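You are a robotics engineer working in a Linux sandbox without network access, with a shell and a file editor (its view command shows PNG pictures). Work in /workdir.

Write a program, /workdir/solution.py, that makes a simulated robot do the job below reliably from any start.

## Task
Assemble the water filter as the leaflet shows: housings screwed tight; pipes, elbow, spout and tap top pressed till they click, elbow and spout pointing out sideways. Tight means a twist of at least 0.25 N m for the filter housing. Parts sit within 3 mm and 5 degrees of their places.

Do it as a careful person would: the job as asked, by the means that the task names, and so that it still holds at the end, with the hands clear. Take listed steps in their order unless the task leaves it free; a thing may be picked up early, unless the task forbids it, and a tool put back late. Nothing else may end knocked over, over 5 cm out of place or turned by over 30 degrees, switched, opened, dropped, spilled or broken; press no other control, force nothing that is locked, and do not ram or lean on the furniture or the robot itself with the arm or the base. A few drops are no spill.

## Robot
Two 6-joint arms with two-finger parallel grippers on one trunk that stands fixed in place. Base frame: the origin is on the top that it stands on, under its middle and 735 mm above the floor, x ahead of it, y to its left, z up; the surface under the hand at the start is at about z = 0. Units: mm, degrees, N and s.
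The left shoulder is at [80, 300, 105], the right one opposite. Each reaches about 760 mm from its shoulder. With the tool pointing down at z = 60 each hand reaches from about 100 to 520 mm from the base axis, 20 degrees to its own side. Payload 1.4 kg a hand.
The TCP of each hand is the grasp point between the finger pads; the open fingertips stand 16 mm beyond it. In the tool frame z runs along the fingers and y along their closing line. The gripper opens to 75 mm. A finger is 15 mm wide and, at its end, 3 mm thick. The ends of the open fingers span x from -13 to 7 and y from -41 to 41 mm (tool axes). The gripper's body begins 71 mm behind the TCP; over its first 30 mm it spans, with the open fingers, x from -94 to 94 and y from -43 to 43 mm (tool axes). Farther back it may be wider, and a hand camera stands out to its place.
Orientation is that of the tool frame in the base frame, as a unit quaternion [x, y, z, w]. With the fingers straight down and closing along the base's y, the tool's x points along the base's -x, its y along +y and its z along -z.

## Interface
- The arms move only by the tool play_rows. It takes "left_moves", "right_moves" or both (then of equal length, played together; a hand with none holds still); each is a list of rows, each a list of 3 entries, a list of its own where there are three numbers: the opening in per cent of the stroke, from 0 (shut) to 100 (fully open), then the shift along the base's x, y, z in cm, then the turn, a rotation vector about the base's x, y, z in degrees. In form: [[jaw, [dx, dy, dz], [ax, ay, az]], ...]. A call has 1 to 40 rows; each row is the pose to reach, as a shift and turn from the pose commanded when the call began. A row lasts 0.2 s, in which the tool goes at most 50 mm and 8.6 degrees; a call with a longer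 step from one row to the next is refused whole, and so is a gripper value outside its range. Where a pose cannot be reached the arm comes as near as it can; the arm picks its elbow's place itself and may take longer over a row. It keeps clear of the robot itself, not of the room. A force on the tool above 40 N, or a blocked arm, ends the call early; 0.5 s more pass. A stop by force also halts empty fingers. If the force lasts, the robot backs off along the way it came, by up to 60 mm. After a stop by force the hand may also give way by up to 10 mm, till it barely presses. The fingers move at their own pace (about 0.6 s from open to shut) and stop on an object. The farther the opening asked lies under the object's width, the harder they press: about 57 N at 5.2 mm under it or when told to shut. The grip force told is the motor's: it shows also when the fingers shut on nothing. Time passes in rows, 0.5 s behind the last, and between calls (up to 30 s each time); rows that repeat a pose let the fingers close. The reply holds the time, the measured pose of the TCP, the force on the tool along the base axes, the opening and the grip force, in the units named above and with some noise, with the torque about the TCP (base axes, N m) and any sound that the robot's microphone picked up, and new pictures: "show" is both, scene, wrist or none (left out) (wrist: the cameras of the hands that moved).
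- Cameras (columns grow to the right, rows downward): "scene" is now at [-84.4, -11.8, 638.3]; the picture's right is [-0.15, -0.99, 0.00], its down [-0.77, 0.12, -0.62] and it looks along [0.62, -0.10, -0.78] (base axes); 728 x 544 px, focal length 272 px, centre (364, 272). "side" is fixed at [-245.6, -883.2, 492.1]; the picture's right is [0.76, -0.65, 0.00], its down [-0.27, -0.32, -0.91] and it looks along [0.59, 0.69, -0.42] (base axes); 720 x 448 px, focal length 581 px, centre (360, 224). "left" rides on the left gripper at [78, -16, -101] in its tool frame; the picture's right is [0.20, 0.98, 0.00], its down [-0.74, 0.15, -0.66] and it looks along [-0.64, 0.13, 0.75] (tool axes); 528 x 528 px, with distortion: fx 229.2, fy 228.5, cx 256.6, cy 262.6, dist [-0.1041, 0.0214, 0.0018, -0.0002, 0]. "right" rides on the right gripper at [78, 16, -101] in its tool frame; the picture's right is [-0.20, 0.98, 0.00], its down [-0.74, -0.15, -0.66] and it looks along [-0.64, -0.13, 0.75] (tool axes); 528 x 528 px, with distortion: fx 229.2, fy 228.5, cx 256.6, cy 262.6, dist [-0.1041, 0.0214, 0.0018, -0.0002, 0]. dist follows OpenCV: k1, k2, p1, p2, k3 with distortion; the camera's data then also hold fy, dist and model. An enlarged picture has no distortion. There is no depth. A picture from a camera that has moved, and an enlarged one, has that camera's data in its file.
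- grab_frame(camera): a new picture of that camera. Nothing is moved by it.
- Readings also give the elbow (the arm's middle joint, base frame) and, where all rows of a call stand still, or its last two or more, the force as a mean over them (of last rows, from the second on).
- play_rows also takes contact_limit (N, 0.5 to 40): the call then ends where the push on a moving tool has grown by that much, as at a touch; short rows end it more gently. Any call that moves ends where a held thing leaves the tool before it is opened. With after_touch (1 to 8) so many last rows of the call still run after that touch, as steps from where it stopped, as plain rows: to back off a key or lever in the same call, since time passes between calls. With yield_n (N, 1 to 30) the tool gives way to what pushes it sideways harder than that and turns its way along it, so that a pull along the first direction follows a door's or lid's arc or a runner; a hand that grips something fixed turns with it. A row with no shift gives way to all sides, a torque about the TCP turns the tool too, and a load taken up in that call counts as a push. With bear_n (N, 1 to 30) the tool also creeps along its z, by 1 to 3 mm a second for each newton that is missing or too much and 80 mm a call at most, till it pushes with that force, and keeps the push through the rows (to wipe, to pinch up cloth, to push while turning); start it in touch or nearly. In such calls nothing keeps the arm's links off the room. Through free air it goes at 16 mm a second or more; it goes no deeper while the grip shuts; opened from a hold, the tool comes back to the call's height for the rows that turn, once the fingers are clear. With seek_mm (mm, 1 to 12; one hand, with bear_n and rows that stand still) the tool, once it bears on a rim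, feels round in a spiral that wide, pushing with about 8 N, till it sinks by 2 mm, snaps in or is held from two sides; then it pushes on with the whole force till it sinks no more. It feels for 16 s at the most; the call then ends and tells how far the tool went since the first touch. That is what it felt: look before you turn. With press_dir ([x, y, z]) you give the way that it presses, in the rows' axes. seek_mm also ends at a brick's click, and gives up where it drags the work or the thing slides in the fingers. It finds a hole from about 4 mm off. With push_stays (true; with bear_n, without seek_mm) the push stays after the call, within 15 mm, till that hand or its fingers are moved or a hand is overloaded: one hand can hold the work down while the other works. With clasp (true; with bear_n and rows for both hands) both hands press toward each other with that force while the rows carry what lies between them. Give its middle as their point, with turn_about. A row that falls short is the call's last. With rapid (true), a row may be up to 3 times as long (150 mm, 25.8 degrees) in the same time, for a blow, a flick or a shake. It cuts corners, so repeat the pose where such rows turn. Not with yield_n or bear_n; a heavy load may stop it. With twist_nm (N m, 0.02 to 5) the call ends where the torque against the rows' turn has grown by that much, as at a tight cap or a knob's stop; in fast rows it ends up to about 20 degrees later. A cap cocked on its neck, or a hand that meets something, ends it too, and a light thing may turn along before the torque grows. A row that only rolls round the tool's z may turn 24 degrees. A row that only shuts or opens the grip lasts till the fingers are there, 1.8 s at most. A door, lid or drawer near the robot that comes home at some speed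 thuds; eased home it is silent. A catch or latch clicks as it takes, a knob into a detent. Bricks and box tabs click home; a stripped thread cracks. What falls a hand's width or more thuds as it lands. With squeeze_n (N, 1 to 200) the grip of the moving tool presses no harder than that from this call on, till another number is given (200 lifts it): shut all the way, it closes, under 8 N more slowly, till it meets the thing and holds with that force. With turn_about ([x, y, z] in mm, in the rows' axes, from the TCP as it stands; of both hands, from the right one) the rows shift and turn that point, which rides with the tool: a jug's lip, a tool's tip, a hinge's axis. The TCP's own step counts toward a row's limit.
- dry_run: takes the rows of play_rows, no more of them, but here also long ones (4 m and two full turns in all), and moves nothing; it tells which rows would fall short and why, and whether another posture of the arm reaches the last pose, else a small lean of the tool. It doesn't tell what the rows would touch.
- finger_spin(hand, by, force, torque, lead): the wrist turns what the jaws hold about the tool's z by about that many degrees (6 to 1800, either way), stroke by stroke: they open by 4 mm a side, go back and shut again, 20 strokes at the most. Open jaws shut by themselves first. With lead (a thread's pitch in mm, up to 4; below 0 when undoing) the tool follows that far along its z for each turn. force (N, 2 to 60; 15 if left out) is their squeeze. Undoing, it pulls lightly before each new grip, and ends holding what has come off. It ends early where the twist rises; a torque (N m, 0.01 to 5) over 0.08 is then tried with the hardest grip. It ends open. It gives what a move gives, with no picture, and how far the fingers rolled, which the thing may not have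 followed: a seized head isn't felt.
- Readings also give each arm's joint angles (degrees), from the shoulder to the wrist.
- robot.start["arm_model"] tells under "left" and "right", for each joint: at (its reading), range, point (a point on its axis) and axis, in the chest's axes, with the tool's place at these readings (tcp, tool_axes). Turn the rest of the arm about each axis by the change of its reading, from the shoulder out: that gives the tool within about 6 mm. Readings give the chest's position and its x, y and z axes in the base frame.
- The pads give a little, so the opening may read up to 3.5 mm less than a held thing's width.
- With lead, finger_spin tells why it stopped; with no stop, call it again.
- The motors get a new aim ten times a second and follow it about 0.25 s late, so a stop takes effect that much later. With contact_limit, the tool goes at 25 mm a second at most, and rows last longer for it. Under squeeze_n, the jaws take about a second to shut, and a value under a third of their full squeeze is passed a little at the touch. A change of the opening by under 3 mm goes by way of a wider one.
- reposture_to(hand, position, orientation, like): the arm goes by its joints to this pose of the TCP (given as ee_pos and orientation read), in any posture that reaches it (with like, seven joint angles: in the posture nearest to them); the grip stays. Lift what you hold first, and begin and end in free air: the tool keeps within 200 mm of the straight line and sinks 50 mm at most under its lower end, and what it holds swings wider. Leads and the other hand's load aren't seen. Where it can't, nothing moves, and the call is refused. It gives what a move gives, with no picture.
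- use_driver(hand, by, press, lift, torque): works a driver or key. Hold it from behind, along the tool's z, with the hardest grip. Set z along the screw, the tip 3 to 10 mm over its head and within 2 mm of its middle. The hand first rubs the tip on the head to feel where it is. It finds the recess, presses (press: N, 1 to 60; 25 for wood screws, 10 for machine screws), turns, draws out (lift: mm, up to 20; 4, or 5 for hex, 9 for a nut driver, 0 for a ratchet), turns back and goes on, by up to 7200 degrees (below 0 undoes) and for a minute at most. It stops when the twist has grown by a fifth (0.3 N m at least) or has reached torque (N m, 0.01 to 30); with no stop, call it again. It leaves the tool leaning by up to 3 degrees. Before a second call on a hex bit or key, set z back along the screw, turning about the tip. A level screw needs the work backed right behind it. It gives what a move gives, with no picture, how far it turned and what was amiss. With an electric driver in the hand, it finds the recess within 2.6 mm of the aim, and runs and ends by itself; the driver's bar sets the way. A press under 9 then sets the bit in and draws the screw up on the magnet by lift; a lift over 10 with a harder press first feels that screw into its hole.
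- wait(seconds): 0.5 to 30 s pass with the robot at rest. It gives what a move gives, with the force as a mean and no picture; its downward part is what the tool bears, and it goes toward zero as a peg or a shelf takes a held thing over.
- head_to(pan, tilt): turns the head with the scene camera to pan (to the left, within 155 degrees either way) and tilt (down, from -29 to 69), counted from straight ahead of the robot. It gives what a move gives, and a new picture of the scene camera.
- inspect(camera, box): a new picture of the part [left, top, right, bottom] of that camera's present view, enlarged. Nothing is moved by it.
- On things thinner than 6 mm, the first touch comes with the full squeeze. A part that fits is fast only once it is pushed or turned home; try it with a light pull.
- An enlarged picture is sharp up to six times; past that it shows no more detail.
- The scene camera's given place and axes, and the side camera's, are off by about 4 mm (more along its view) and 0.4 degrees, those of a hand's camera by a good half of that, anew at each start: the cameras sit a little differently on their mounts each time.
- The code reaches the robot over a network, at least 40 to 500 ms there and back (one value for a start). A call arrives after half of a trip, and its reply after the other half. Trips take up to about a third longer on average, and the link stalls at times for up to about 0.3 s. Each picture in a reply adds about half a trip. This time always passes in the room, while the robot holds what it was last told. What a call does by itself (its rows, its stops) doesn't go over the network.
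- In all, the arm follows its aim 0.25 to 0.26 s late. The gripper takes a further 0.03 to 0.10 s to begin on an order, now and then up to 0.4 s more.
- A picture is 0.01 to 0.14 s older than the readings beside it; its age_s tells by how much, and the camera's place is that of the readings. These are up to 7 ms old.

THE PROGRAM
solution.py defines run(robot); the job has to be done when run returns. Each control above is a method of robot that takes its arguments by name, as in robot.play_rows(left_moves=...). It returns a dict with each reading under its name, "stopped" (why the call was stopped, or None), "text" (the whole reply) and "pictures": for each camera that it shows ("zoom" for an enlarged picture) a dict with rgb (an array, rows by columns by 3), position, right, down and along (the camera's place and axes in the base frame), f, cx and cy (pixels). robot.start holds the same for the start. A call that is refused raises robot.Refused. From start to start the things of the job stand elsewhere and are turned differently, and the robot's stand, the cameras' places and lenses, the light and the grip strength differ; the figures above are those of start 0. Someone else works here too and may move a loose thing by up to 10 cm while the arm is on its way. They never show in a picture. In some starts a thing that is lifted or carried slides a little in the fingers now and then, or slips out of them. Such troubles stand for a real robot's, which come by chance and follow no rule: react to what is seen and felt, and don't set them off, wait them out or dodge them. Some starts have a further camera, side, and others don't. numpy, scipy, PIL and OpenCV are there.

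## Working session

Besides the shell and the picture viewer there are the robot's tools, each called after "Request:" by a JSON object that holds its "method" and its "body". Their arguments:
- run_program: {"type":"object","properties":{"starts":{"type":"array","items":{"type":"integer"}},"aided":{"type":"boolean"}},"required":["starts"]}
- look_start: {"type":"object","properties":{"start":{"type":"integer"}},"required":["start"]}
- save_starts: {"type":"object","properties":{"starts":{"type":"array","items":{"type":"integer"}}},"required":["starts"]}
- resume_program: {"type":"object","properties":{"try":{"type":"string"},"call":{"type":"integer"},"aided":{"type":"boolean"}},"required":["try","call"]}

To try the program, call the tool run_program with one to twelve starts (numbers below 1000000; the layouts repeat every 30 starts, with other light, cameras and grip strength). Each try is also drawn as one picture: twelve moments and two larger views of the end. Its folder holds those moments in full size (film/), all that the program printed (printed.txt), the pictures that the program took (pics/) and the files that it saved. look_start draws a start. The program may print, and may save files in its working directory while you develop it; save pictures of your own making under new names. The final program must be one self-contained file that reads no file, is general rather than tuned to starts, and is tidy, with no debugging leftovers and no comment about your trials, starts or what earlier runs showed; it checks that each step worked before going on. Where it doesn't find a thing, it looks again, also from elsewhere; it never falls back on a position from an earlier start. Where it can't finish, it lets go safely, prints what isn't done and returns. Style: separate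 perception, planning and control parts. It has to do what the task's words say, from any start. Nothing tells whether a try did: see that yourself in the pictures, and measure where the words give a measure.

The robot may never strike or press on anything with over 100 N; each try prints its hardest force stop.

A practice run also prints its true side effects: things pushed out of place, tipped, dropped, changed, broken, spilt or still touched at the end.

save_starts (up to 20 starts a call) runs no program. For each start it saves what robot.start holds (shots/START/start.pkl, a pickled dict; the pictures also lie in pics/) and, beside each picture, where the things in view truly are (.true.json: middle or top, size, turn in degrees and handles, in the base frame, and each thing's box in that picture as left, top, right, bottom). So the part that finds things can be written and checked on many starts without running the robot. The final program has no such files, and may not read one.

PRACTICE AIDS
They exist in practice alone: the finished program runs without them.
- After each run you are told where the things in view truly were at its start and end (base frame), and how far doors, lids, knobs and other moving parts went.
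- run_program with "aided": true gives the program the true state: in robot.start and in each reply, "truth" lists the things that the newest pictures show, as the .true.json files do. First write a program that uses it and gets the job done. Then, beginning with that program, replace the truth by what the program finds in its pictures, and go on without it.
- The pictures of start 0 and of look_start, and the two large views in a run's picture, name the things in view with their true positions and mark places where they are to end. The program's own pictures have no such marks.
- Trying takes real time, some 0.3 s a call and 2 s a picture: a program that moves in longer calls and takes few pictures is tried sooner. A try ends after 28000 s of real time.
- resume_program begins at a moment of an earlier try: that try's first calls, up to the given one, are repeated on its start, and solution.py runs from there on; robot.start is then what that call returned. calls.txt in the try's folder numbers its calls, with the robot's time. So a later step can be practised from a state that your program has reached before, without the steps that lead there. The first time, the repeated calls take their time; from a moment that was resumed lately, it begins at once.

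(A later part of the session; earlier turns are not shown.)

```bash
cd /workdir && cat src/s80_eyes.py src/s70_arm.py
```

```text
from s70_arm import *  #DEV

# ======================================================================================
# PERCEPTION AT WORK: takes the pictures and keeps the world and the calibration up to date.
# ======================================================================================

# How far a part may lie from where it is thought to be in the fingers: along and about the tool's axes.
KNOWN_GRIP = ((0.6, 0.3, 0.6), (0.7, 1.5, 0.7))
FRESH_GRIP = ((2.0, 1.5, 2.0), (2.5, 4.0, 2.5))
SLIPPED_GRIP = ((5.0, 1.5, 5.0), (5.0, 8.0, 5.0))


def nudged_onto_edges(view, shape, T, screens, span):
    """A pose shifted across the line of sight, by up to span millimetres, to where its outline fits best."""
    middle = apply(T, shape.middle)
    while view.pixel_size(middle) < span / 22:
        view = view.halved()
    size = view.pixel_size(middle)
    steps = np.arange(-int(span / size) - 1, int(span / size) + 2)
    shifts = np.array(list(itertools.product(steps, steps)))
    scores = Outline(view, shape, T, screens).search(shifts, view.edge_maps(2)) - 0.05 * (norm(shifts) * size / span) ** 2
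    turning = view.T[:3, :3] @ np.cross(EZ, np.r_[shifts[scores.argmax()] / view.f, 0.0])
    return small_moves(np.r_[0, 0, 0, turning / DEG], view.eye) @ T


def slipped_poses(view, kind, frame, grip):
    """The likeliest poses of a part that has swung or slid between the pads."""
    view = view.halved()
    maps, shifts = view.edge_maps(2), np.array(list(itertools.product((-3, 0, 3), range(-6, 7, 3))))
    tried = []
    for swing, x, z in itertools.product(np.arange(-96, 97, 12) * DEG, (-9.0, 0.0, 9.0), (-9.0, 0.0, 9.0)):
        for spin in (0.0,) if kind.is_round else (-25 * DEG, 0.0, 25 * DEG):
            T = frame @ shift(x, 0.0, z + 8.0) @ turn(1, swing) @ shift(z=-8.0) @ grip @ turn(2, spin)
            outline = Outline(view, kind.shape, T, (), 7.0)
            tried.append((outline.search(shifts, maps).max() * min(1.0, outline.share / 0.4), T))
    tried.sort(key=lambda entry: -entry[0])
    return [nudged_onto_edges(view, kind.shape, T, (), 5.0) for _, T in tried[:4]]


class Eyes:
    def __init__(self, robot, arms, calibration):
        self.robot, self.arms, self.calibration = robot, arms, calibration
        self.world, self.white, self.head, self.correction = None, np.ones(3), None, np.eye(4)
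        self.lenses = {hand: View(robot.start["pictures"][hand]) for hand in HANDS}
        self.lens_mounts = {hand: inverse(pose_from_reading(robot.start, hand)) @ self.lenses[hand].told for hand in HANDS}

    def arm_screens(self, hands=HANDS):
        return [arm_solid(hand, self.arms[hand].q) for hand in hands]

    def scene_view(self, picture):
        view = View(picture, self.white)
        view.T, view.screens = self.correction @ view.told, self.arm_screens()
        return view

    def scene_zoom(self, corners):
        pixels = self.head.project(corners)
        low, high = pixels.min(0).clip(0, self.head.size - 40), pixels.max(0).clip(40, self.head.size)
        return self.scene_view(self.robot.inspect(camera="scene", box=[int(v) for v in (*low, *high)])["pictures"]["zoom"])

    def scene_tiles(self, board):
        """Enlarged views that cover the table."""
        tile = np.array(list(itertools.product((-150, 150), (-185, 185), (0, 50))))
        return [self.scene_zoom(tile + (board[0, 3] + x, board[1, 3] + y, 0)) for y in (470, 157, -157, -470) for x in (-125, 130)]

    def first_survey(self, tilt):
        """Turns the head to the board for good, and measures the board; returns views of the table."""
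        board = rough_board(View(self.robot.head_to(pan=0.0, tilt=tilt)["pictures"]["scene"]))
        picture = self.robot.head_to(pan=math.degrees(math.atan2(board[1, 3], 640.0)), tilt=tilt)["pictures"]["scene"]
        self.white = white_balance(View(picture), board)
        self.head = self.scene_view(picture)
        tiles = self.scene_tiles(board)
        board, self.correction = measure_board(tiles, board)
        for view in tiles + [self.head]:
            view.T = self.correction @ view.told
        self.world = World(board)
        return tiles

    def survey(self, tiles=None, on_base=False):
        """Looks the whole table over: finds the base, drops the parts that have gone, adds those that are missing."""
        world = self.world
        if tiles is None:
            self.head = self.scene_view(self.robot.grab_frame(camera="scene")["pictures"]["scene"])
            tiles = self.scene_tiles(world.board)
        if world.base is None or quality([Outline(v, BASE, world.base, world.screens(base=False)) for v in tiles], 3.0)[0] < 0.4:
            base = find_base(self.head, tiles, world)
            if base is None:
                raise Trouble("the base is not to be seen")
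            world.set_base(base)
            self.calibration.loosen_base(2.0, 0.4)
        for part in world.loose():
            views = best_views(tiles, part.middle, part.kind.shape.reach, 1)
            screens = world.screens([part])
            if views and part.doubt != UNCLEAR and Outline(views[0], part.kind.shape, part.T, screens).share > 0.5:
                T = nudged_onto_edges(views[0], part.kind.shape, part.T, screens, 4.0)
                if quality([Outline(views[0], part.kind.shape, T, screens)], 2.0)[0] < FAINT * part.kind.sure:
                    world.parts.remove(part)
        Finder(tiles, world).add_missing()
        if on_base:
            Finder(tiles, world, on_base).add_missing((world.base[:3, 3], 200.0))
        log("   tiles", [show("survey", v, [Outline(v, p.kind.shape, p.T, world.screens([p]), 6) for p in world.standing()]) for v in tiles][0])  #DEV
        log("survey", [f"{p.kind.name[:4]}{p.middle.round().astype(int).tolist()}{getattr(p, 'share', 0):.2f}".replace(" ", "") for p in world.loose()], "missing", [k.name for k in missing_parts(world)])  #DEV

    def wrist_view(self, arm, point=None, radius=0.0):
        """A picture from the hand: all of it, or enlarged round a point."""
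        hand, lens = arm.hand, self.lenses[arm.hand]
        if point is None:
            reply = self.robot.grab_frame(camera=hand)
        else:
            lens.T = arm.camera_frame @ self.lens_mounts[hand]
            half = np.clip(radius / lens.pixel_size(point), 70.0, lens.size.min() / 2 - 1)
            centre = lens.project(point).clip(half, lens.size - half)
            reply = self.robot.inspect(camera=hand, box=[int(v) for v in (*(centre - half), *(centre + half))])
        if hand + "_ee_pos" in reply:
            arm.note(reply)
        view = View(reply["pictures"][hand if point is None else "zoom"], self.white)
        self.calibration.move_on(hand, arm.q)
        self.place(view, arm)
        return view

    def place(self, view, arm):
        self.calibration.place_view(view, arm.hand, arm.posture)
        tool = arm.tool
        view.screens = [finger.moved(tool) for finger in finger_screens(round(arm.width))] + self.arm_screens([other(arm.hand)])

    def sight(self, arm, view, shape, T, screens, own_spread=None, start=None, least=0.35):
        """Fits a thing that is expected at T, and learns from it. Returns its pose, or None if it does not fit."""
        centred = pose(position=shape.middle)
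        expected = T @ centred
        slopes, firmness = self.calibration.expect(arm.hand, arm.posture, expected[:3, 3], own_spread)
        doubt = math.sqrt(np.linalg.eigvalsh(np.linalg.inv(firmness)[:3, :3]).max())
        if start is None:
            start = nudged_onto_edges(view, shape, T, screens, np.clip(3.0 * doubt, 5.0, 45.0))
        outlines_at = lambda M: [Outline(view, shape, M @ inverse(centred), screens)]
        widths = (8.0, 5.0, 3.0, 2.0, 1.3, 1.0) if doubt > 4.0 else (4.0, 2.5, 1.5, 1.0)
        seen, gained = fit_pose(start @ centred, outlines_at, expected, firmness, widths)
        share, surprise = quality(outlines_at(seen))[0], difference(seen, expected)
        log("   sight", share, "chi", round(surprise @ firmness @ surprise), surprise[:3], surprise[3:] / DEG, show(f"sight {share:.2f}", view, outlines_at(seen)))  #DEV
        if share < least or surprise @ firmness @ surprise > 60.0:
            return None
        before = view.T
        base_step = self.calibration.learn(slopes, firmness, surprise, gained)
        self.world.set_base(nudged(self.world.base @ pose(position=BASE.middle), base_step) @ pose(position=-BASE.middle))
        self.place(view, arm)
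        return view.T @ inverse(before) @ seen @ inverse(centred)

    def sight_base(self, arm, view, more_screens=()):
        """Returns whether the base is seen, be it some way off where it was, as far as it is in view at all."""
        screens = self.world.screens(base=False) + list(more_screens)
        if Outline(view, BASE, self.world.base, screens).lengths().sum() < 60.0:
            return True
        if self.sight(arm, view, BASE, self.world.base, screens) is not None:
            return True
        covariance = self.calibration.covariance.copy()
        self.calibration.loosen_base((10.0, 10.0, 1.0), (0.5, 0.5, 3.0))
        if self.sight(arm, view, BASE, self.world.base, screens, least=0.5) is not None:
            return True
        self.calibration.covariance = covariance
        return False

    def sight_fixture(self, arm, view, on_base, more_screens=()):
        """Returns whether the base is seen, or else the holders on the board."""
        if on_base:
            return self.sight_base(arm, view, more_screens)
        world = self.world
        screens = [part.screen() for part in world.standing()] + world.base_solids() + list(more_screens)
        seen = self.sight(arm, view, SOCKET_HOLDERS, world.board, screens, spread((2.5, 2.5, 1.0), (0.3, 0.3, 0.4)))
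        world.holders = world.holders if seen is None else seen
        return seen is not None

    def sight_part(self, arm, part):
        """Looks at a loose part from close by. Returns how clearly it shows (1 and more is clear, 0 not at all),
        and its pose as the hand sees it; None if too much of it is hidden."""
        kind, world, socket = part.kind, self.world, self.world.socket_under(part)
        view = self.wrist_view(arm, part.middle, 1.15 * kind.shape.reach + (24.0 if socket is None else 55.0))
        on_base, screens = world.over_base(part.middle), world.screens([part])
        if Outline(view, kind.shape, part.T, screens).share < 0.4:
            log("   hidden", show("hidden", view, [Outline(view, kind.shape, part.T, screens)]))  #DEV
            return None
        if socket is not None:
            local = inverse(world.fixture(on_base)) @ socket
            self.sight_fixture(arm, view, on_base)
            socket = world.fixture(on_base) @ local
        small = coarsened(view, 0.42)
        resting = Resting(small, kind, world, [part])
        if socket is None:
            T, share, evidence = resting.fit(nudged_onto_edges(small, kind.shape, part.T, screens, 12.0), 8.0, ((5.0, 3.0), (2.0, 1.0)))
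        else:
            T, share, evidence = resting.socketed(socket, np.array([-15, 0, 15]))
        fits = Finder([small], world, on_base).candidates(kind, 2, (apply(part.T, search_shape(kind).middle), 22.0), [part])
        log("   look", "prior", share, evidence, [f[1:] for f in fits])  #DEV
        fits += [(T, share, evidence + 0.15 * abs(evidence) + 2.0)] * bool(share > FAINT * kind.sure)
        if not fits:
            log("   not there", resting.shows_colour(part.T), show("not there", view, [Outline(view, kind.shape, part.T, screens)]))  #DEV
            return 0.1 * resting.shows_colour(part.T), part.T
        T, share, _ = fit = max(fits, key=lambda fit: fit[2])
        if world.socket_under(Part(kind, T)) is None:
            T = self.refined(arm, view, kind, resting.levelled(fit)[0], screens)
        else:  #DEV
            log("   socketed", show(f"socketed {share:.2f}", view, [Outline(view, kind.shape, T, screens)]))  #DEV
        return share / kind.sure, min(T @ kind.equals(SPINS * 3), key=lambda C: norm(difference(C, part.T)[3:]))

    def refined(self, arm, view, kind, T, screens):
        """A resting part's pose from the full picture; the level of the table tells about the arm too."""
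        lowest = apply(T, kind.corners)[apply(T, kind.corners)[:, 2].argmin()]
        sunk = 0.7 if abs(lowest[2] - self.world.floor(lowest)) < 1.0 else 2.5
        tilt = 0.7 if sunk < 1.0 and kind.apart(kind.levelled(T), T)[1] < 1.0 * DEG else 5.0
        seen = self.sight(arm, view, kind.shape, T, screens, spread((8.0, 8.0, sunk), (tilt, tilt, 5.0)), T, FAINT * kind.sure)
        return T if seen is None else seen

    def sight_held(self, arm, view, kind, grip, looseness):
        """Fits the part in the fingers. grip: its pose in the camera's frame as last known.
        Returns the new one (the same while other things hide the part), or None if the part is not there."""
        shape, frame, screens = kind.shape, arm.camera_frame, self.world.screens()
        pivot, T = inverse(grip) @ shift(z=8.0), frame @ grip
        outlines_at = lambda M: [Outline(view, shape, M @ inverse(pivot), screens)]
        if outlines_at(T @ pivot)[0].share < 0.4 * Outline(view, shape, T).share:
            return grip

        def fitted(start, expected, looseness, handicap):
            firmness = information(*looseness, frame[:3, :3])
            M = fit_pose(start @ pivot, outlines_at, expected @ pivot, firmness, (6.0, 4.0, 2.5, 1.5, 1.0))[0]
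            return quality(outlines_at(M), max(1.5, 0.3 / view.pixel_size(M[:3, 3])))[0] - handicap, M @ inverse(pivot)

        fits = [fitted(start, T, looseness, 0.0) for start in (T, nudged_onto_edges(view, shape, T, (), 3.0 * max(looseness[0])))]
        if max(share for share, _ in fits) < 0.85 * kind.sure:
            fits += [fitted(start, T, SLIPPED_GRIP, 0.06) for start in (T, nudged_onto_edges(view, shape, T, (), 8.0))]
        if max(share for share, _ in fits) < 0.75 * kind.sure:
            fits += [fitted(start, start, SLIPPED_GRIP, 0.12) for start in slipped_poses(view, kind, frame, grip)]
        if len(fits) > 2: log("   slipped?", [f[0] for f in fits])  #DEV
        share, seen = max(fits, key=lambda fit: fit[0])
        d = difference(inverse(frame) @ seen @ pivot, grip @ pivot); log("   held", share, d[:3], d[3:] / DEG, show(f"held {share:.2f}", view, [Outline(view, shape, seen, screens)]))  #DEV
        return inverse(frame) @ seen if share > 0.42 * kind.sure else None

    def sight_near(self, view, part, shift_mm, turn_deg, start=None, screens=()):
        """Fits a part close to where it is thought to be. Returns the share of its outline seen, and its pose."""
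        shape, screens = part.kind.shape, self.world.screens([part]) + list(screens)
        centred = pose(position=shape.middle)
        outlines_at = lambda M: [Outline(view, shape, M @ inverse(centred), screens)]
        M = fit_pose((part.T if start is None else start) @ centred, outlines_at, part.T @ centred,
                     information(shift_mm, turn_deg), (5.0, 3.0, 2.0, 1.3, 1.0))[0]
        return quality(outlines_at(M))[0], M @ inverse(centred)

    def sits_well(self, arm, part):
        """Whether a part that has been let go is seen in its place, and the pose in which it is seen best, if any."""
        kind = part.kind
        view = self.wrist_view(arm, part.middle, max(kind.shape.reach + 15.0, 75.0))
        self.sight_base(arm, view)
        home_share, home = self.sight_near(view, part, (kind.play, kind.play, 0.6), (0.6, 0.6, 1.5))
        share, seen = max((self.sight_near(view, part, 4.0, 4.0, lifted(part.T, rise * EZ)) for rise in (0.0, 4.0, 9.0, kind.entry)),
                          key=lambda fit: fit[0])
        zs, zT = self.sight_near(view, part, (0.3, 0.3, 4.0), (0.3, 0.3, 3.0), seen)  #DEV
        off = lambda T: np.r_[self.world.base[:3, :3].T @ (apply(T, kind.shape.middle) - part.middle), kind.apart(T, part.T)[1] / DEG]  #DEV
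        log("  SITS", kind.name[:5], home_share, off(home), "free", share, off(seen), "z", zs, off(zT)[2:], show("home", view, [Outline(view, kind.shape, home, self.world.screens([part]))]))  #DEV
        distance, angle = kind.apart(home, part.T)
        well = home_share > max(0.6 * kind.sure, share - 0.08) and distance < 1.7 + 1.4 * kind.play and angle < 4.0 * DEG
        return well, seen if share > FAINT * kind.sure else None
from s65_paths import *  #DEV
from devlog import log, show, now, checkpoint, restore, Tap  #DEV

# ======================================================================================
# CONTROL, ONE ARM: rows for the robot, with the joints' friction and sag allowed for.
# ======================================================================================

JOINT_STIFFNESS = np.array([80.0, 80.0, 80.0, 10.0, 10.0, 10.0])
FRICTION_BAND = np.array([0.35, 0.62, 0.75, 0.5, 0.5, 0.42]) * DEG


class Trouble(Exception):
    """A step did not go as planned."""


class Stopped(Trouble):
    """The robot ended a move early."""


def row_load(a, b):
    """The share of a row's longest step that lies between two tool poses."""
    step = difference(a, b)
    return max(norm(step[:3]) / 47.0, norm(step[3:]) / (8.1 * DEG))


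class Arm:
    """q is what the joints read, aim what their motors were last told; both follow the robot's replies."""

    def __init__(self, robot, hand, calibration):
        self.robot, self.hand, self.calibration = robot, hand, calibration
        self.opening, self.heard = FULL_OPENING, []
        self.note(robot.start)
        self.aim, self.signs, self.in_step = self.q, np.ones(6), True
        self.forget_play()

    def forget_play(self):
        """For each joint, the aim leads the reading by sag + sign * band; both are learnt on the way."""
        self.play_model = np.c_[np.zeros(6), FRICTION_BAND]
        self.play_spread = np.tile(np.diag([0.3 * DEG, 0.15 * DEG]) ** 2, (6, 1, 1))
        self.learnt_at = self.q

    def note(self, reply):
        self.q = solve_joints(self.hand, pose_from_reading(reply, self.hand))[0]
        self.width, self.time = reply[self.hand + "_width"], reply["time"]
        self.heard += re.findall(r"[a-z]+", str(reply.get("heard", "")))
        self.reply = reply  #DEV

    @property
    def posture(self):
        return self.q, (self.aim - self.q) / DEG

    @property
    def tool(self):
        return self.calibration.tool(self.hand, self.posture)

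    @property
    def camera_frame(self):
        return self.tool @ self.calibration.mount(self.hand)

    @property
    def eye(self):
        return apply(self.tool, CAMERA_AT[self.hand])

    def kinematics(self):
        return self.calibration.kinematics(self.hand)

    def lead(self, signs):
        return self.play_model[:, 0] + signs * self.play_model[:, 1]

    def joints_for(self, tool, signs=0.0):
        return self.calibration.joints_for(self.hand, tool, self.lead(signs) / DEG)

    def synchronise(self, q=None):
        """Makes the commanded pose known again by commanding it outright, or else does so after the next move."""
        self.aim = self.q if q is None else q
        T = forward(self.hand, self.aim)
        try:
            self.note(self.robot.reposture_to(hand=self.hand, position=T[:3, 3].tolist(),
                                              orientation=Rotation.from_matrix(T[:3, :3]).as_quat().tolist()))
            self.in_step = True
        except self.robot.Refused:
            self.in_step = False

    def play(self, aims, opening=None, **options):
        """Plays joint aims as rows, with further rows put in where a step is too long.
        The fingers open at once, but narrow only in the last rows."""
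        before, rows = self.opening, [self.aim]
        self.opening = before if opening is None else float(np.clip(opening, 0.0, FULL_OPENING))
        for aim in np.clip(aims, JOINT_LOW - 1.3 * DEG, JOINT_HIGH + 1.3 * DEG):
            count = math.ceil(row_load(forward(self.hand, rows[-1]), forward(self.hand, aim)) * 1.02) or 1
            rows += list(np.linspace(rows[-1], aim, count + 1)[1:])
        rows = rows[1:]
        while rows:
            steps = [difference(T, forward(self.hand, self.aim)) for T in forward(self.hand, np.array(rows[:40]))]
            steps = list(itertools.takewhile(lambda step: norm(step[3:]) < 160 * DEG, steps))
            jaws = [max(self.opening, before * (len(rows) - k > 3)) * 100.0 / FULL_OPENING for k in range(len(steps))]
            moves = [[jaw, (step[:3] / 10).tolist(), (step[3:] / DEG).tolist()] for jaw, step in zip(jaws, steps)]
            reply = self.robot.play_rows(**{self.hand + "_moves": moves}, **options)
            self.note(reply)
            self.aim, rows = rows[len(steps) - 1], rows[len(steps):]
            if reply["stopped"]:
                self.synchronise()
                raise Stopped(f"the {self.hand} arm was stopped: {reply['stopped']}")
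            if "out of reach" in reply["text"]:
                self.synchronise()
                raise Trouble(f"the {self.hand} arm fell short of a pose")

    def travel(self, waypoints, opening=None):
        """Straight moves of the joints through free air, eased at every corner."""
        corners = [self.aim] + [q for q, before in zip(waypoints, [self.q] + list(waypoints)) if np.abs(q - before).max() > 1e-4]
        if len(corners) < 2:
            return
        last = corners[-1] - (corners[-2] if len(corners) > 2 else self.q)
        self.signs = np.where(np.abs(last) > 0.3 * DEG, np.sign(last), self.signs)
        corners[-1] = corners[-1] + self.lead(self.signs * ramp(np.abs(last), 0.1 * DEG, 0.5 * DEG))
        aims = []
        for a, b in zip(corners, corners[1:]):
            poses = forward(self.hand, np.linspace(a, b, 13))
            loads = np.cumsum([0.0] + [max(row_load(*pair), np.abs(b - a).max() / (144 * DEG), 1e-6) for pair in zip(poses, poses[1:])])
            count = math.ceil(loads[-1] + 1.3)
            speeds = np.minimum(1.0, np.minimum(0.5 + 0.5 * np.arange(count), 0.25 + 0.45 * np.arange(count)[::-1]))
            shares = np.interp(np.cumsum(speeds) / speeds.sum() * loads[-1], loads, np.linspace(0.0, 1.0, 13))
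            aims += list(a + shares[:, None] * (b - a))
        self.play(aims, opening)
        if not self.in_step:
            self.synchronise(self.aim)

    def slide(self, goal, speed=60.0, opening=None):
        """Moves the tool on a straight line to a true pose."""
        start = self.tool
        count = max(2, math.ceil(row_load(start, goal) * 235.0 / speed))
        line = np.array([self.joints_for(between(start, goal, share)) for share in np.arange(count + 1) / count])
        travel = line[-1] - line[0]
        moving = np.abs(travel) > 0.25 * DEG
        self.signs = np.where(moving, np.sign(travel), self.signs)
        line = line[1:] + self.joints_for(goal, self.signs) - line[-1]
        self.play(line + np.where(moving, self.lead(self.signs), self.aim - self.q), opening)

    def glide(self, goal, run_up, free=True):
        """Comes exactly to a true pose from the one that lies off it by the vector run_up. Every joint ends by
        moving one way, against its friction, whose lead is known. free: nothing is in the way, so that the
        error tells about the joints. Returns what is left of the error."""
        travel = self.joints_for(goal) - self.joints_for(lifted(goal, run_up))
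        signs = np.where(np.abs(travel) > 0.15 * DEG, np.sign(travel), self.signs)
        end = self.joints_for(goal, signs)
        spare = signs * np.maximum(0.45 * DEG - signs * travel, 0.0)
        start = end - travel - spare
        behind = signs * (start - self.q) > -0.1 * DEG
        aims = [start + self.lead(np.where(behind, signs, -signs))] * (1 if behind.all() else 3)
        left = np.linspace(1.0, 0.0, 6 + int(norm(run_up) / 9))[1:, None]
        line = np.array([self.joints_for(lifted(goal, run_up * share ** 1.6), signs) for share in left[:, 0]])
        self.play(aims + list(line - spare * left ** 2.5 + self.lead(signs)))
        self.signs = signs
        miss = difference(self.tool, goal)
        log("   glide", miss[:3], "dq", (self.q - end) * signs / DEG)  #DEV
        if free:
            self.learn_play()
        return miss

    def home_in(self, goal, run_up, free):
        """Glides to just short of a pose, which teaches it the joints' sag there, and then to the pose."""
        way = unit(run_up)
        self.glide(lifted(goal, 7.0 * way), run_up - 7.0 * way)
        return self.glide(goal, 10.0 * way, free)

    def learn_play(self):
        """Learns from where the joints have come to rest. If that is far off, the command itself has drifted."""
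        self.play_spread[:, 0, 0] += (0.04 * DEG) ** 2 + (0.4 * DEG * min(norm(self.q - self.learnt_at), 1.0)) ** 2
        causes, surprise = np.c_[np.ones(6), self.signs], self.aim - self.q - self.lead(self.signs)
        pull = np.einsum("jab,jb->ja", self.play_spread, causes)
        variance = np.sum(pull * causes, 1) + (0.06 * DEG) ** 2
        self.play_model += pull * (surprise / variance)[:, None]
        self.play_spread -= pull[:, :, None] * pull[:, None] / variance[:, None, None]
        self.learnt_at = self.q
        if (np.abs(surprise) > 0.6 * DEG + 2.0 * np.sqrt(variance)).any() or np.abs(self.play_model[:, 0]).max() > 1.1 * DEG:
            log("   drift", surprise / DEG, self.play_model[:, 0] / DEG)  #DEV
            self.synchronise()
            self.forget_play()

    def signs_along(self, travel):
        """Which way each joint's friction works during a motion of the joints; 0 for those that hardly move."""
        return np.clip(travel / (0.12 * np.abs(travel).max() + 1e-9), -1.0, 1.0)

    def strain(self, load, point, q):
        """The lead of the aims that makes the motors put a force and a torque on a point."""
        return joint_effects(self.hand, q, point).T @ (load * (1e-3, 1e-3, 1e-3, 1.0, 1.0, 1.0)) / JOINT_STIFFNESS

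    def bear(self, load, point, step, rows=3):
        """Leans on the work with a force and a torque, and follows it by a small step if it gives way.
        Returns by how much the point shifted and turned."""
        before, travel = self.tool, np.linalg.solve(joint_effects(self.hand, self.q, point), step)
        aim = self.q + travel + self.lead(self.signs_along(travel)) + self.strain(load, point, self.q)
        self.play(np.linspace(self.aim, aim, rows + 1)[1:])
        return difference(self.tool @ inverse(before) @ pose(position=point), pose(position=point))

    def relax(self):
        """Takes the push off the work."""
        calm = self.q + self.lead(0.0)
        self.play([(self.aim + calm) / 2, calm])

    def grip(self, opening, **options):
        self.play([self.aim] * 2, opening, **options)

    def follow(self, tools, **options):
        """Moves the tool through true poses, one a row, with the friction of each joint allowed for."""
        line = np.array([self.joints_for(tool) for tool in tools])
        signs = np.array([self.signs_along(step) for step in np.gradient(line, axis=0)])
        self.signs = np.where(np.abs(signs[-1]) > 0.5, np.sign(signs[-1]), self.signs)
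        self.play([q + self.lead(s) for q, s in zip(line, signs)], **options)
```

```bash
cd /workdir && cat src/s85_hands.py
```

```text
from s80_eyes import *  #DEV

# ======================================================================================
# CONTROL, THE SKILLS: moving about, taking, seating, pressing and screwing.
# ======================================================================================

# Where a part is tried, in millimetres from where its place is seen, one try after the other.
TRIES = [np.zeros(3)] * 3 + list(1.1 * circle(np.eye(3), 4)[[0, 2, 1, 3]])


class Misfit(Trouble):
    """A part does not go into its place the way it is held."""


class Hands:
    """Both arms at work. One part at most is held: held is the part, grip its pose in the camera's frame,
    place where it is being seated, in the frame of the base or else of the board's holders."""

    def __init__(self, robot):
        self.calibration, self.random = Calibration(), np.random.default_rng(0)
        self.arms = {hand: Arm(robot, hand, self.calibration) for hand in HANDS}
        self.eyes = Eyes(robot, self.arms, self.calibration)
        self.sightings = dict.fromkeys(HANDS, 0)
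        self.held = self.holder = self.grip = self.width = self.back = self.place = self.on_base = self.slack = None

    @property
    def world(self):
        return self.eyes.world

    # ---- moving about ----

    def pathfinder(self, arm, opening=None):
        load = apply(self.grip_in_tool(), self.held.kind.hull) if arm is self.holder else np.zeros((0, 3))
        opening = arm.width if opening is None else max(opening, arm.width)
        return Pathfinder(Surroundings(self.world, self.arms, arm.hand), opening, load, self.random)

    def go_to_any(self, arm, postures, opening=None):
        """Moves an arm through free air to the first of some postures that has a free way. Returns whether any has."""
        pathfinder = self.pathfinder(arm, opening)
        path = next(filter(None, (pathfinder.path(arm.q, q) for q in postures[:4])), None)
        if path is not None:
            arm.travel(path, opening)
        return path is not None

    def go(self, arm, q, opening=None):
        self.make_way(arm)
        if not self.go_to_any(arm, [q], opening):
            raise Trouble(f"there is no free way for the {arm.hand} arm")

    def make_way(self, arm):
        self.park(self.arms[other(arm.hand)])

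    def park(self, arm):
        if np.abs(arm.q - PARKED).max() > 4 * DEG:
            if not self.go_to_any(arm, [PARKED]):
                arm.slide(lifted(arm.tool, 30.0 * EZ))
                if not self.go_to_any(arm, [PARKED]):
                    raise Trouble(f"there is no free way back for the {arm.hand} arm")
            arm.synchronise(PARKED)

    def rise(self):
        """From the starting posture to the parked one, before anything is known of the table."""
        for arm in self.arms.values():
            raised = arm.q.copy()
            raised[1] = -15 * DEG
            arm.travel([raised, PARKED])
            arm.synchronise(PARKED)

    def view_base(self, arm):
        """Looks at the base from the posture that teaches the most about it and about the arm."""
        world, hand = self.world, arm.hand
        self.make_way(arm)
        aim = apply(world.base, np.array([self.random.uniform(-60, 60), 0.0, 20.0]))
        distances = (270, 360) if self.sightings[hand] < 2 else (220, 330)
        postures = self.pathfinder(arm).viewpoints(aim, distances, world.screens(base=False), 40.0)[0][:30]
        costs = [np.linalg.slogdet(self.calibration.expect(hand, (q, np.zeros(6)), aim)[1])[1] + 1.5 * np.abs(q - arm.q).max()
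                 for q in postures]
        self.sightings[hand] += 1
        if self.go_to_any(arm, postures[np.argsort(costs)]) and not self.eyes.sight_base(arm, self.eyes.wrist_view(arm)):
            self.sightings[hand] -= 0.75
            raise Trouble("the base is not where it was")

    def calibrate(self, arm):
        """Gets an arm ready for work: the other one out of its way, and its own errors known."""
        self.make_way(arm)
        while self.sightings[arm.hand] < 6:
            self.view_base(arm)

    def nearest_arm(self, point):
        return min(self.arms.values(), key=lambda arm: norm(ARM_FOOT[arm.hand] - point) - 150.0 * (self.sightings[arm.hand] > 5))

    def view_from_elsewhere(self, arm, part, earlier):
        """Brings the hand's camera to where it sees a part from another side than from some earlier places.
        Returns whether there is such a place."""
        self.calibrate(arm)
        for distances in ((130 + 0.6 * part.kind.shape.reach, 220), (190, 330)):
            postures, eyes = self.pathfinder(arm).viewpoints(part.middle, distances, self.world.screens([part]), 30.0)
            novelty = np.min([angle_between(eyes - part.middle, eye - part.middle) for eye in earlier], 0)
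            costs = 0.3 * np.abs(postures - arm.q).max(1) - np.minimum(novelty, 50 * DEG)
            if self.go_to_any(arm, postures[np.argsort(costs)]):
                return True
        return False

    def examine(self, arm, part, at_hand=False):
        """Looks at a loose part from close by, and from further sides till it shows clearly. at_hand: the first look
        is from where the hand is. Returns whether the part is there; if not, it is struck off."""
        eyes, looks = [arm.eye], []
        for count in range(3):
            if (count or not at_hand) and not self.view_from_elsewhere(arm, part, eyes):
                break
            eyes.append(arm.eye)
            looks += filter(None, [self.eyes.sight_part(arm, part)])
            if looks and (looks[-1][0] > 0.95 or sum(not clarity for clarity, _ in looks) == 2):
                break
        clarity, T = max(looks, key=lambda look: look[0], default=(1.0 - part.doubt, part.T))
        log("   examined", part.kind.name, [c for c, _ in looks], "moved", apply(T, part.kind.shape.middle) - part.middle, part.kind.apart(T, part.T)[1] / DEG)  #DEV
        if clarity < 0.95 and 2 * sum(not clarity for clarity, _ in looks) > len(looks):
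            self.world.refute(part)
            return False
        part.T, part.doubt = T, CLEAR if clarity > 0.95 else UNCLEAR
        return True

    def verify(self, kinds):
        """Examines the faint sightings of some kinds."""
        for part in self.world.loose():
            if part.doubt == UNCHECKED and part.kind in kinds:
                self.examine(self.nearest_arm(part.middle), part)

    def search(self, survey, kinds, found):
        """Looks with the hands' cameras where the head sees badly, till parts of some kinds are found."""
        self.verify(kinds)
        while not found() and survey.worth_while():
            aim = survey.next_aim()
            arm = self.nearest_arm(aim)
            self.calibrate(arm)
            postures, eyes = self.pathfinder(arm).viewpoints(aim, (200, 300), [], 50.0)
            if self.go_to_any(arm, postures[survey.best_eyes(aim, eyes[:25])]):
                view = self.eyes.wrist_view(arm, aim, 170.0)
                survey.seen(view)
                Finder([view], self.world, survey.on_base).add_missing()
                log("  search", aim, "missing", [k.name for k in missing_parts(self.world, CLEAR)], show("search", view, [Outline(view, p.kind.shape, p.T, self.world.screens([p]), 6) for p in self.world.loose()]), now())  #DEV
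                self.verify(kinds)

    # ---- taking and leaving ----

    def grip_in_tool(self):
        return self.calibration.mount(self.holder.hand) @ self.grip

    def held_pose(self):
        return self.holder.camera_frame @ self.grip

    def tool_for(self, T):
        """The tool's pose that brings the held part to T."""
        return T @ inverse(self.grip_in_tool())

    def holding(self):
        return self.holder.hand, inverse(self.grip_in_tool()), self.width, self.back

    def approach(self, part, leg, place):
        """Looks at the part from close by and plans anew, till the hand stands before the grasp of the plan."""
        for _ in range(4):
            arm = self.arms[leg.hand]
            self.calibrate(arm)
            stand_off = leg.source @ leg.T @ shift(z=-leg.back)
            log("  leg", leg.hand, leg.cost, "final" if leg.final else "stop", "tilt", round(angle_between(stand_off[:3, 2], -EZ) / DEG), ">", round(angle_between((leg.target @ leg.T)[:3, 2], -EZ) / DEG), "w", leg.width, "at", part.middle, now())  #DEV
            with self.shunning(leg.source @ leg.T):
                self.go(arm, arm.joints_for(stand_off), float(opening_for(leg.width)))
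            before = arm.q
            if not self.examine(arm, part, at_hand=True):
                raise Trouble(f"the {part.kind.name} is not where it was")
            routers = (Router(self.world, self.arms, part, place, favour=(arm.hand, before), slack=leg.slack + more) for more in (0.0, 1.5))
            leg = next(filter(None, (router.best() for router in routers)), None)
            if leg is None:
                raise Trouble(f"the {part.kind.name} cannot be brought to its place")
            blind = np.abs(arm.q - before).max() > 1.0 * DEG
            if leg.hand == arm.hand and (blind or row_load(arm.tool, leg.source @ leg.T @ shift(z=-leg.back)) < 2.2):
                break
        return leg

    @contextlib.contextmanager
    def shunning(self, tool):
        """If what is done within goes wrong, later plans keep away from this pose of the tool."""
        try:
            yield
        except Trouble:
            self.world.shunned.append(tool)
            raise

    def reach(self, arm, grasp, back, opening):
        """Puts the open fingers round a thing."""
        grasp, brushing = Surroundings(self.world, self.arms, arm.hand).above_floor(grasp, opening)
        stand_off = grasp @ shift(z=-back)
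        if row_load(arm.tool, stand_off) > 0.3 or abs(opening - arm.opening) > 2.0:
            self.go(arm, arm.joints_for(stand_off), opening)
        miss = arm.home_in(grasp, -back * grasp[:3, 2], not brushing)
        if 1.8 < norm(miss[:3]) < 7.0 and not brushing:
            miss = arm.glide(grasp, -10.0 * grasp[:3, 2])
        if norm(miss[:3]) > 4.0:
            arm.slide(stand_off)
            raise Trouble("the fingers met something on their way")

    def close(self, arm, width, back):
        """Shuts the fingers on a thing of a known width."""
        opening = arm.opening
        arm.grip(0.0)
        log("   gripped", arm.width, "of", width)  #DEV
        if not -4.5 < arm.width - width < 3.0:
            arm.grip(opening)
            arm.slide(arm.tool @ shift(z=-back))
            raise Trouble("the fingers did not close on the part")

    def pick(self, part, leg):
        arm = self.arms[leg.hand]
        part.misses += 1
        with self.shunning(leg.source @ leg.T):
            self.reach(arm, leg.source @ leg.T, leg.back, float(opening_for(leg.width)))
            self.close(arm, leg.width, leg.back)
            grip = inverse(arm.tool) @ leg.source
            grip[1, 3] = inverse(leg.T)[1, 3]
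            self.held, self.holder, self.width, self.back, part.held = part, arm, leg.width, leg.back, True
            self.grip, arm.heard = inverse(self.calibration.mount(arm.hand)) @ grip, []
            arm.slide(lifted(arm.tool, leg.lift), 90.0)
            self.look_at_held(FRESH_GRIP)
        part.misses, part.doubt = 0, CLEAR

    def check_held(self):
        """Gives the held part up for lost if the fingers have shut on nothing."""
        if self.held is not None and self.holder.width < 0.4 * self.width:
            log("  LOST", self.held.kind.name, self.holder.width)  #DEV
            self.world.parts.remove(self.held)
            self.held = self.holder = self.place = None
        return self.held is not None

    def look_at_held(self, looseness, radius=None):
        arm, kind = self.holder, self.held.kind
        if not self.check_held():
            raise Trouble(f"the {kind.name} has slipped out of the fingers")
        centre = apply(self.held_pose(), kind.shape.middle * (0.5 if radius else 1.0))
        view = self.eyes.wrist_view(arm, centre, radius or kind.shape.reach + 20.0)
        grip = self.eyes.sight_held(arm, view, kind, self.grip, looseness)
        if grip is None:
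            raise Trouble(f"the {kind.name} is not to be seen in the fingers")
        self.grip = grip
        return view

    def seems_held(self, looseness):
        """Looks at the held part. Returns whether it was seen."""
        with contextlib.suppress(Trouble):
            return self.look_at_held(looseness) is not None
        return False

    def let_go(self):
        arm, part = self.holder, self.held
        arm.relax()
        part.T = self.held_pose()
        part.T = self.world.settled(part) if part.place is None else self.world.base @ part.place
        self.held, self.holder, self.place, part.held = None, None, None, False
        arm.grip(float(opening_for(self.width)))
        arm.slide(arm.tool @ shift(z=-self.back), 90.0)

    def put_down(self, leg):
        arm = self.holder
        self.go(arm, arm.joints_for(self.tool_for(lifted(leg.target, leg.rise))))
        if not self.seems_held(FRESH_GRIP) and self.held is None:
            raise Trouble("the part has slipped out of the fingers")
        around = Surroundings(self.world, self.arms, arm.hand)
        arm.home_in(around.above_floor(self.tool_for(leg.target), opening_for(self.width))[0], 0.7 * leg.rise, False)
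        self.let_go()

    # ---- seating ----

    @property
    def fixture(self):
        return self.world.fixture(self.on_base)

    def offset(self):
        """Where the held part's mouth is, from its place and in the fixture's axes."""
        return apply(inverse(self.fixture), self.held_pose()[:3, 3]) - self.place[:3, 3]

    def over_place(self, height, aside=np.zeros(3)):
        return self.tool_for(self.fixture @ lifted(self.place, aside + height * EZ))

    def hover(self, height, run_up, aside=np.zeros(3)):
        """Brings the held part exactly over its place."""
        for _ in range(3):
            if norm(self.holder.glide(self.over_place(height, aside), run_up * EZ)[:3]) < 3.0:
                return
        raise Trouble(f"the {self.held.kind.name} does not come to stand over its place")

    def look_at_place(self, looseness):
        """Sees the held part and its place in one picture."""
        world, kind = self.world, self.held.kind
        view = self.look_at_held(looseness, 85.0)
        screens = [kind.shape.opaque.moved(self.held_pose())]
        if not self.eyes.sight_fixture(self.holder, view, self.on_base, screens):
            raise Trouble(f"the place for the {kind.name} is not to be seen")
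        for below in world.standing() if kind is GUIDE else ():
            if below.kind in (SEDIMENT, CARBON, RESIN) and below.place is not None and norm((below.place - self.place)[:2, 3]) < 5.0:
                share, T = self.eyes.sight_near(view, below, (1.2, 1.2, 0.6), 0.5, screens=screens)
                top = apply(inverse(world.base) @ T, 90.5 * EZ)
                log("   support", share, top - below.place[:3, 3], show("support", view, [Outline(view, below.kind.shape, T, screens)]))  #DEV
                if share > 0.3:
                    self.place = pose(self.place[:3, :3], top)
        log("  at", self.offset())  #DEV
        around = Surroundings(world, self.arms, self.holder.hand, slack=max(3.0, self.slack + 1.0))
        tools = np.array([self.over_place(height) for height in (0.0 if kind.finish == "click" else kind.drop, kind.entry + 13.0)])
        if around.solve(tools)[1].min() < 2.0 * DEG or around.hand_gaps(tools, self.width).min() < -0.5:
            raise Trouble(f"the {kind.name} has moved in the fingers")

    def seat(self, leg):
        """Lowers the held part into a place; at the end of its route, a part that clicks is pressed home."""
        arm, kind = self.holder, self.held.kind
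        upright = kind.twins[-1] if leg.target[2, 2] < 0 else np.eye(4)
        self.on_base, self.slack = self.world.over_base(leg.target[:3, 3]), leg.slack
        self.place, self.grip = inverse(self.fixture) @ leg.target @ upright, self.grip @ upright
        # A spare socket may stand higher than the part's own.
        entry = kind.entry + (3.0 if self.on_base and not leg.final else 0.0)
        self.go(arm, arm.joints_for(self.over_place(kind.hover + entry - kind.entry)))
        self.look_at_place(FRESH_GRIP)
        if kind is HOUSING:
            self.hover(kind.hover - 3.0, 5.0)
            arm.slide(self.over_place(entry + 14.0))
        for aside in TRIES:
            self.hover(entry + 5.0, 8.0, aside)
            self.look_at_place(KNOWN_GRIP)
            arm.glide(self.over_place(kind.entry - 3.5, aside), (entry - kind.entry + 9.0) * EZ, free=False)
            self.calibration.loosen_base((0.7, 0.7, 0.2), (0.1, 0.1, 0.2))
            log("  entered", self.offset(), "of", kind.entry)  #DEV
            for _ in range(2):
                astray = (aside - self.offset()) * (1.0, 1.0, 0.0)
                if self.offset()[2] > kind.entry - 2.5 and norm(astray) < 4.0:
                    self.push(3.5, 1.0, astray)
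            entered = self.offset()[2] < kind.entry - 2.5 and norm(self.offset()[:2]) < 6.0
            if entered and (self.press() if leg.final and kind.finish == "click" else self.sink()):
                return
            self.withdraw(entry + 11.0)
        raise Misfit(f"the {kind.name} does not go in")

    def withdraw(self, height):
        """Takes the held part straight up to a height over its place."""
        self.holder.relax()
        self.holder.slide(lifted(self.holder.tool, (height - self.offset()[2]) * self.fixture[:3, 2]))

    def lower(self, height):
        if self.offset()[2] > height + 1.5:
            self.holder.slide(lifted(self.holder.tool, (height - self.offset()[2]) * self.fixture[:3, 2]), 25.0)
            log("  down", self.offset())  #DEV

    def push(self, force, depth, aside=np.zeros(3)):
        """Pushes the held part down with a force, following it by a depth, and sideways by a small shift.
        Returns how far it sank."""
        down, aside = -self.fixture[:3, 2], self.fixture[:3, :3] @ aside
        load, step = force * down + aside * min(1.0, 1.5 / (norm(aside) + 1e-9)), depth * down + aside
        step = self.holder.bear(np.r_[load, 0, 0, 0], self.held_pose()[:3, 3], np.r_[step, 0, 0, 0])
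        log("  push", force, self.offset(), "read", np.array(self.holder.reply[self.holder.hand + "_wrist_force"]), self.holder.width)  #DEV
        return step[:3] @ down

    def sink(self):
        """Takes a part that has entered its place as far down as it goes easily. Returns whether that is far enough."""
        kind = self.held.kind
        self.lower({HOUSING: kind.drop - 2.0, GUIDE: 1.0}.get(kind, kind.drop - 0.5 if kind.finish else 0.0))
        for _ in range(8):
            if self.offset()[2] < kind.drop + (-1.0 if kind is HOUSING else 1.0) or self.push(5.0, 1.5) < 0.5:
                break
        return self.offset()[2] < kind.drop + 1.0

    def press(self):
        """Presses a part that has entered its place. Returns whether it clicked."""
        self.lower(1.0)
        for force in (5.0, 9.0, 14.0, 20.0, 26.0):
            if not self.clicked():
                self.push(force, np.clip(self.offset()[2], 0.5, 2.0))
        return self.clicked()

    def clicked(self):
        return [sound for sound in self.holder.heard if sound in ("snap", "click", "pop")][-1:] in (["snap"], ["click"])

    # ---- screwing ----

    def screw(self, part):
        """Turns a housing clockwise, stroke by stroke, till it is tight."""
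        stroke = Stroke(self.world, self.arms, part)
        if stroke.cost >= NEVER:
            raise Trouble("no hand can turn the housing")
        arm = self.arms[stroke.hand]
        log("  stroke", stroke.hand, stroke.cost, stroke.angle / DEG, "tilt", angle_between(stroke.T[:3, 2], -EZ) / DEG, "z", stroke.T[2, 3])  #DEV
        self.calibrate(arm)
        self.go(arm, arm.joints_for(part.T @ stroke.T @ shift(z=-stroke.back)), FULL_OPENING)
        if not self.eyes.sight_base(arm, self.eyes.wrist_view(arm, part.middle, 110.0)):
            raise Trouble("the base is not where it was")
        frame, full = part.T, THREAD_TURNS * 2 * math.pi
        with self.shunning(frame @ stroke.T):
            self.reach(arm, frame @ stroke.T, stroke.back, FULL_OPENING)
            firm = False
            while not firm and part.wound < 1.4 * full:
                self.close(arm, stroke.width, stroke.back)
                start = arm.tool
                firm, angle = self.wind(arm, frame, stroke.angle, full - part.wound)
                part.wound += angle
                frame = recentred(frame, start, arm.tool)
                log("  wound", part.wound / DEG, firm, "axis", frame[:3, 3] - part.T[:3, 3], now())  #DEV
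                arm.grip(FULL_OPENING)
                arm.follow(frame @ turn(2, np.linspace(-angle, 0.0, 3 + int(abs(angle) / (7 * DEG)))[1:]) @ stroke.T)
            self.calibration.loosen_base((3.0, 3.0, 0.3), (0.2, 0.2, 1.5))
            part.finished = firm and part.wound > 0.85 * full
            arm.slide(frame @ stroke.T @ shift(z=-stroke.back), 90.0)
            if not firm:
                part.place, part.wound = None, 0.0
            if not part.finished:
                raise Trouble("the housing jams before it is down" if firm else "the housing does not take the thread")
        self.view_base(arm)

    def wind(self, arm, frame, stroke, to_go):
        """Turns the gripped housing piece by piece, each from where the hand has truly got to, so as not to drag
        the base. to_go: the turn after which it should grow tight. Returns whether it is firm, and the turn made."""
        start, point, axis = arm.tool, apply(frame, 100.0 * EZ), frame[:3, 2]
        turned = lambda: -difference(arm.tool, start)[3:] @ axis
        for _ in range(20):
            before = turned()
            piece = min(stroke - before, np.clip(to_go - before - 10 * DEG, 14 * DEG, 42 * DEG))
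            if piece < 4 * DEG:
                break
            angles = np.linspace(0.0, piece, 5 + int(piece / (14 * DEG)))[1:]
            moves = frame @ turn(2, -angles) @ shift(z=-THREAD_PITCH * angles / (2 * math.pi)) @ inverse(frame)
            try:
                arm.follow(moves @ arm.tool, twist_nm=0.3)
                resisted = turned() < before + piece - 1.5 * DEG
                log("   turn", turned() / DEG, "lag", (before + piece - turned()) / DEG, np.array(arm.reply[arm.hand + "_ft_torque"]), arm.width)  #DEV
            except Stopped:
                resisted = True
            if resisted and self.stands_twist(arm, point, axis):
                return True, turned()
        return False, turned()

    def stands_twist(self, arm, point, axis):
        """Twists the gripped housing ever harder, to over twice what tight means. Returns whether it holds."""
        for twist in (0.3, 0.45, 0.6):
            step = arm.bear(np.r_[0, 0, 0, -twist * axis], point, np.r_[0, 0, 0, -0.3 * DEG * axis])
            log("   twist", twist, step[:3], step[3:] / DEG, np.array(arm.reply[arm.hand + "_ft_torque"]), arm.width)  #DEV
        arm.relax()
        return -step[3:] @ axis < 1.6 * DEG
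```

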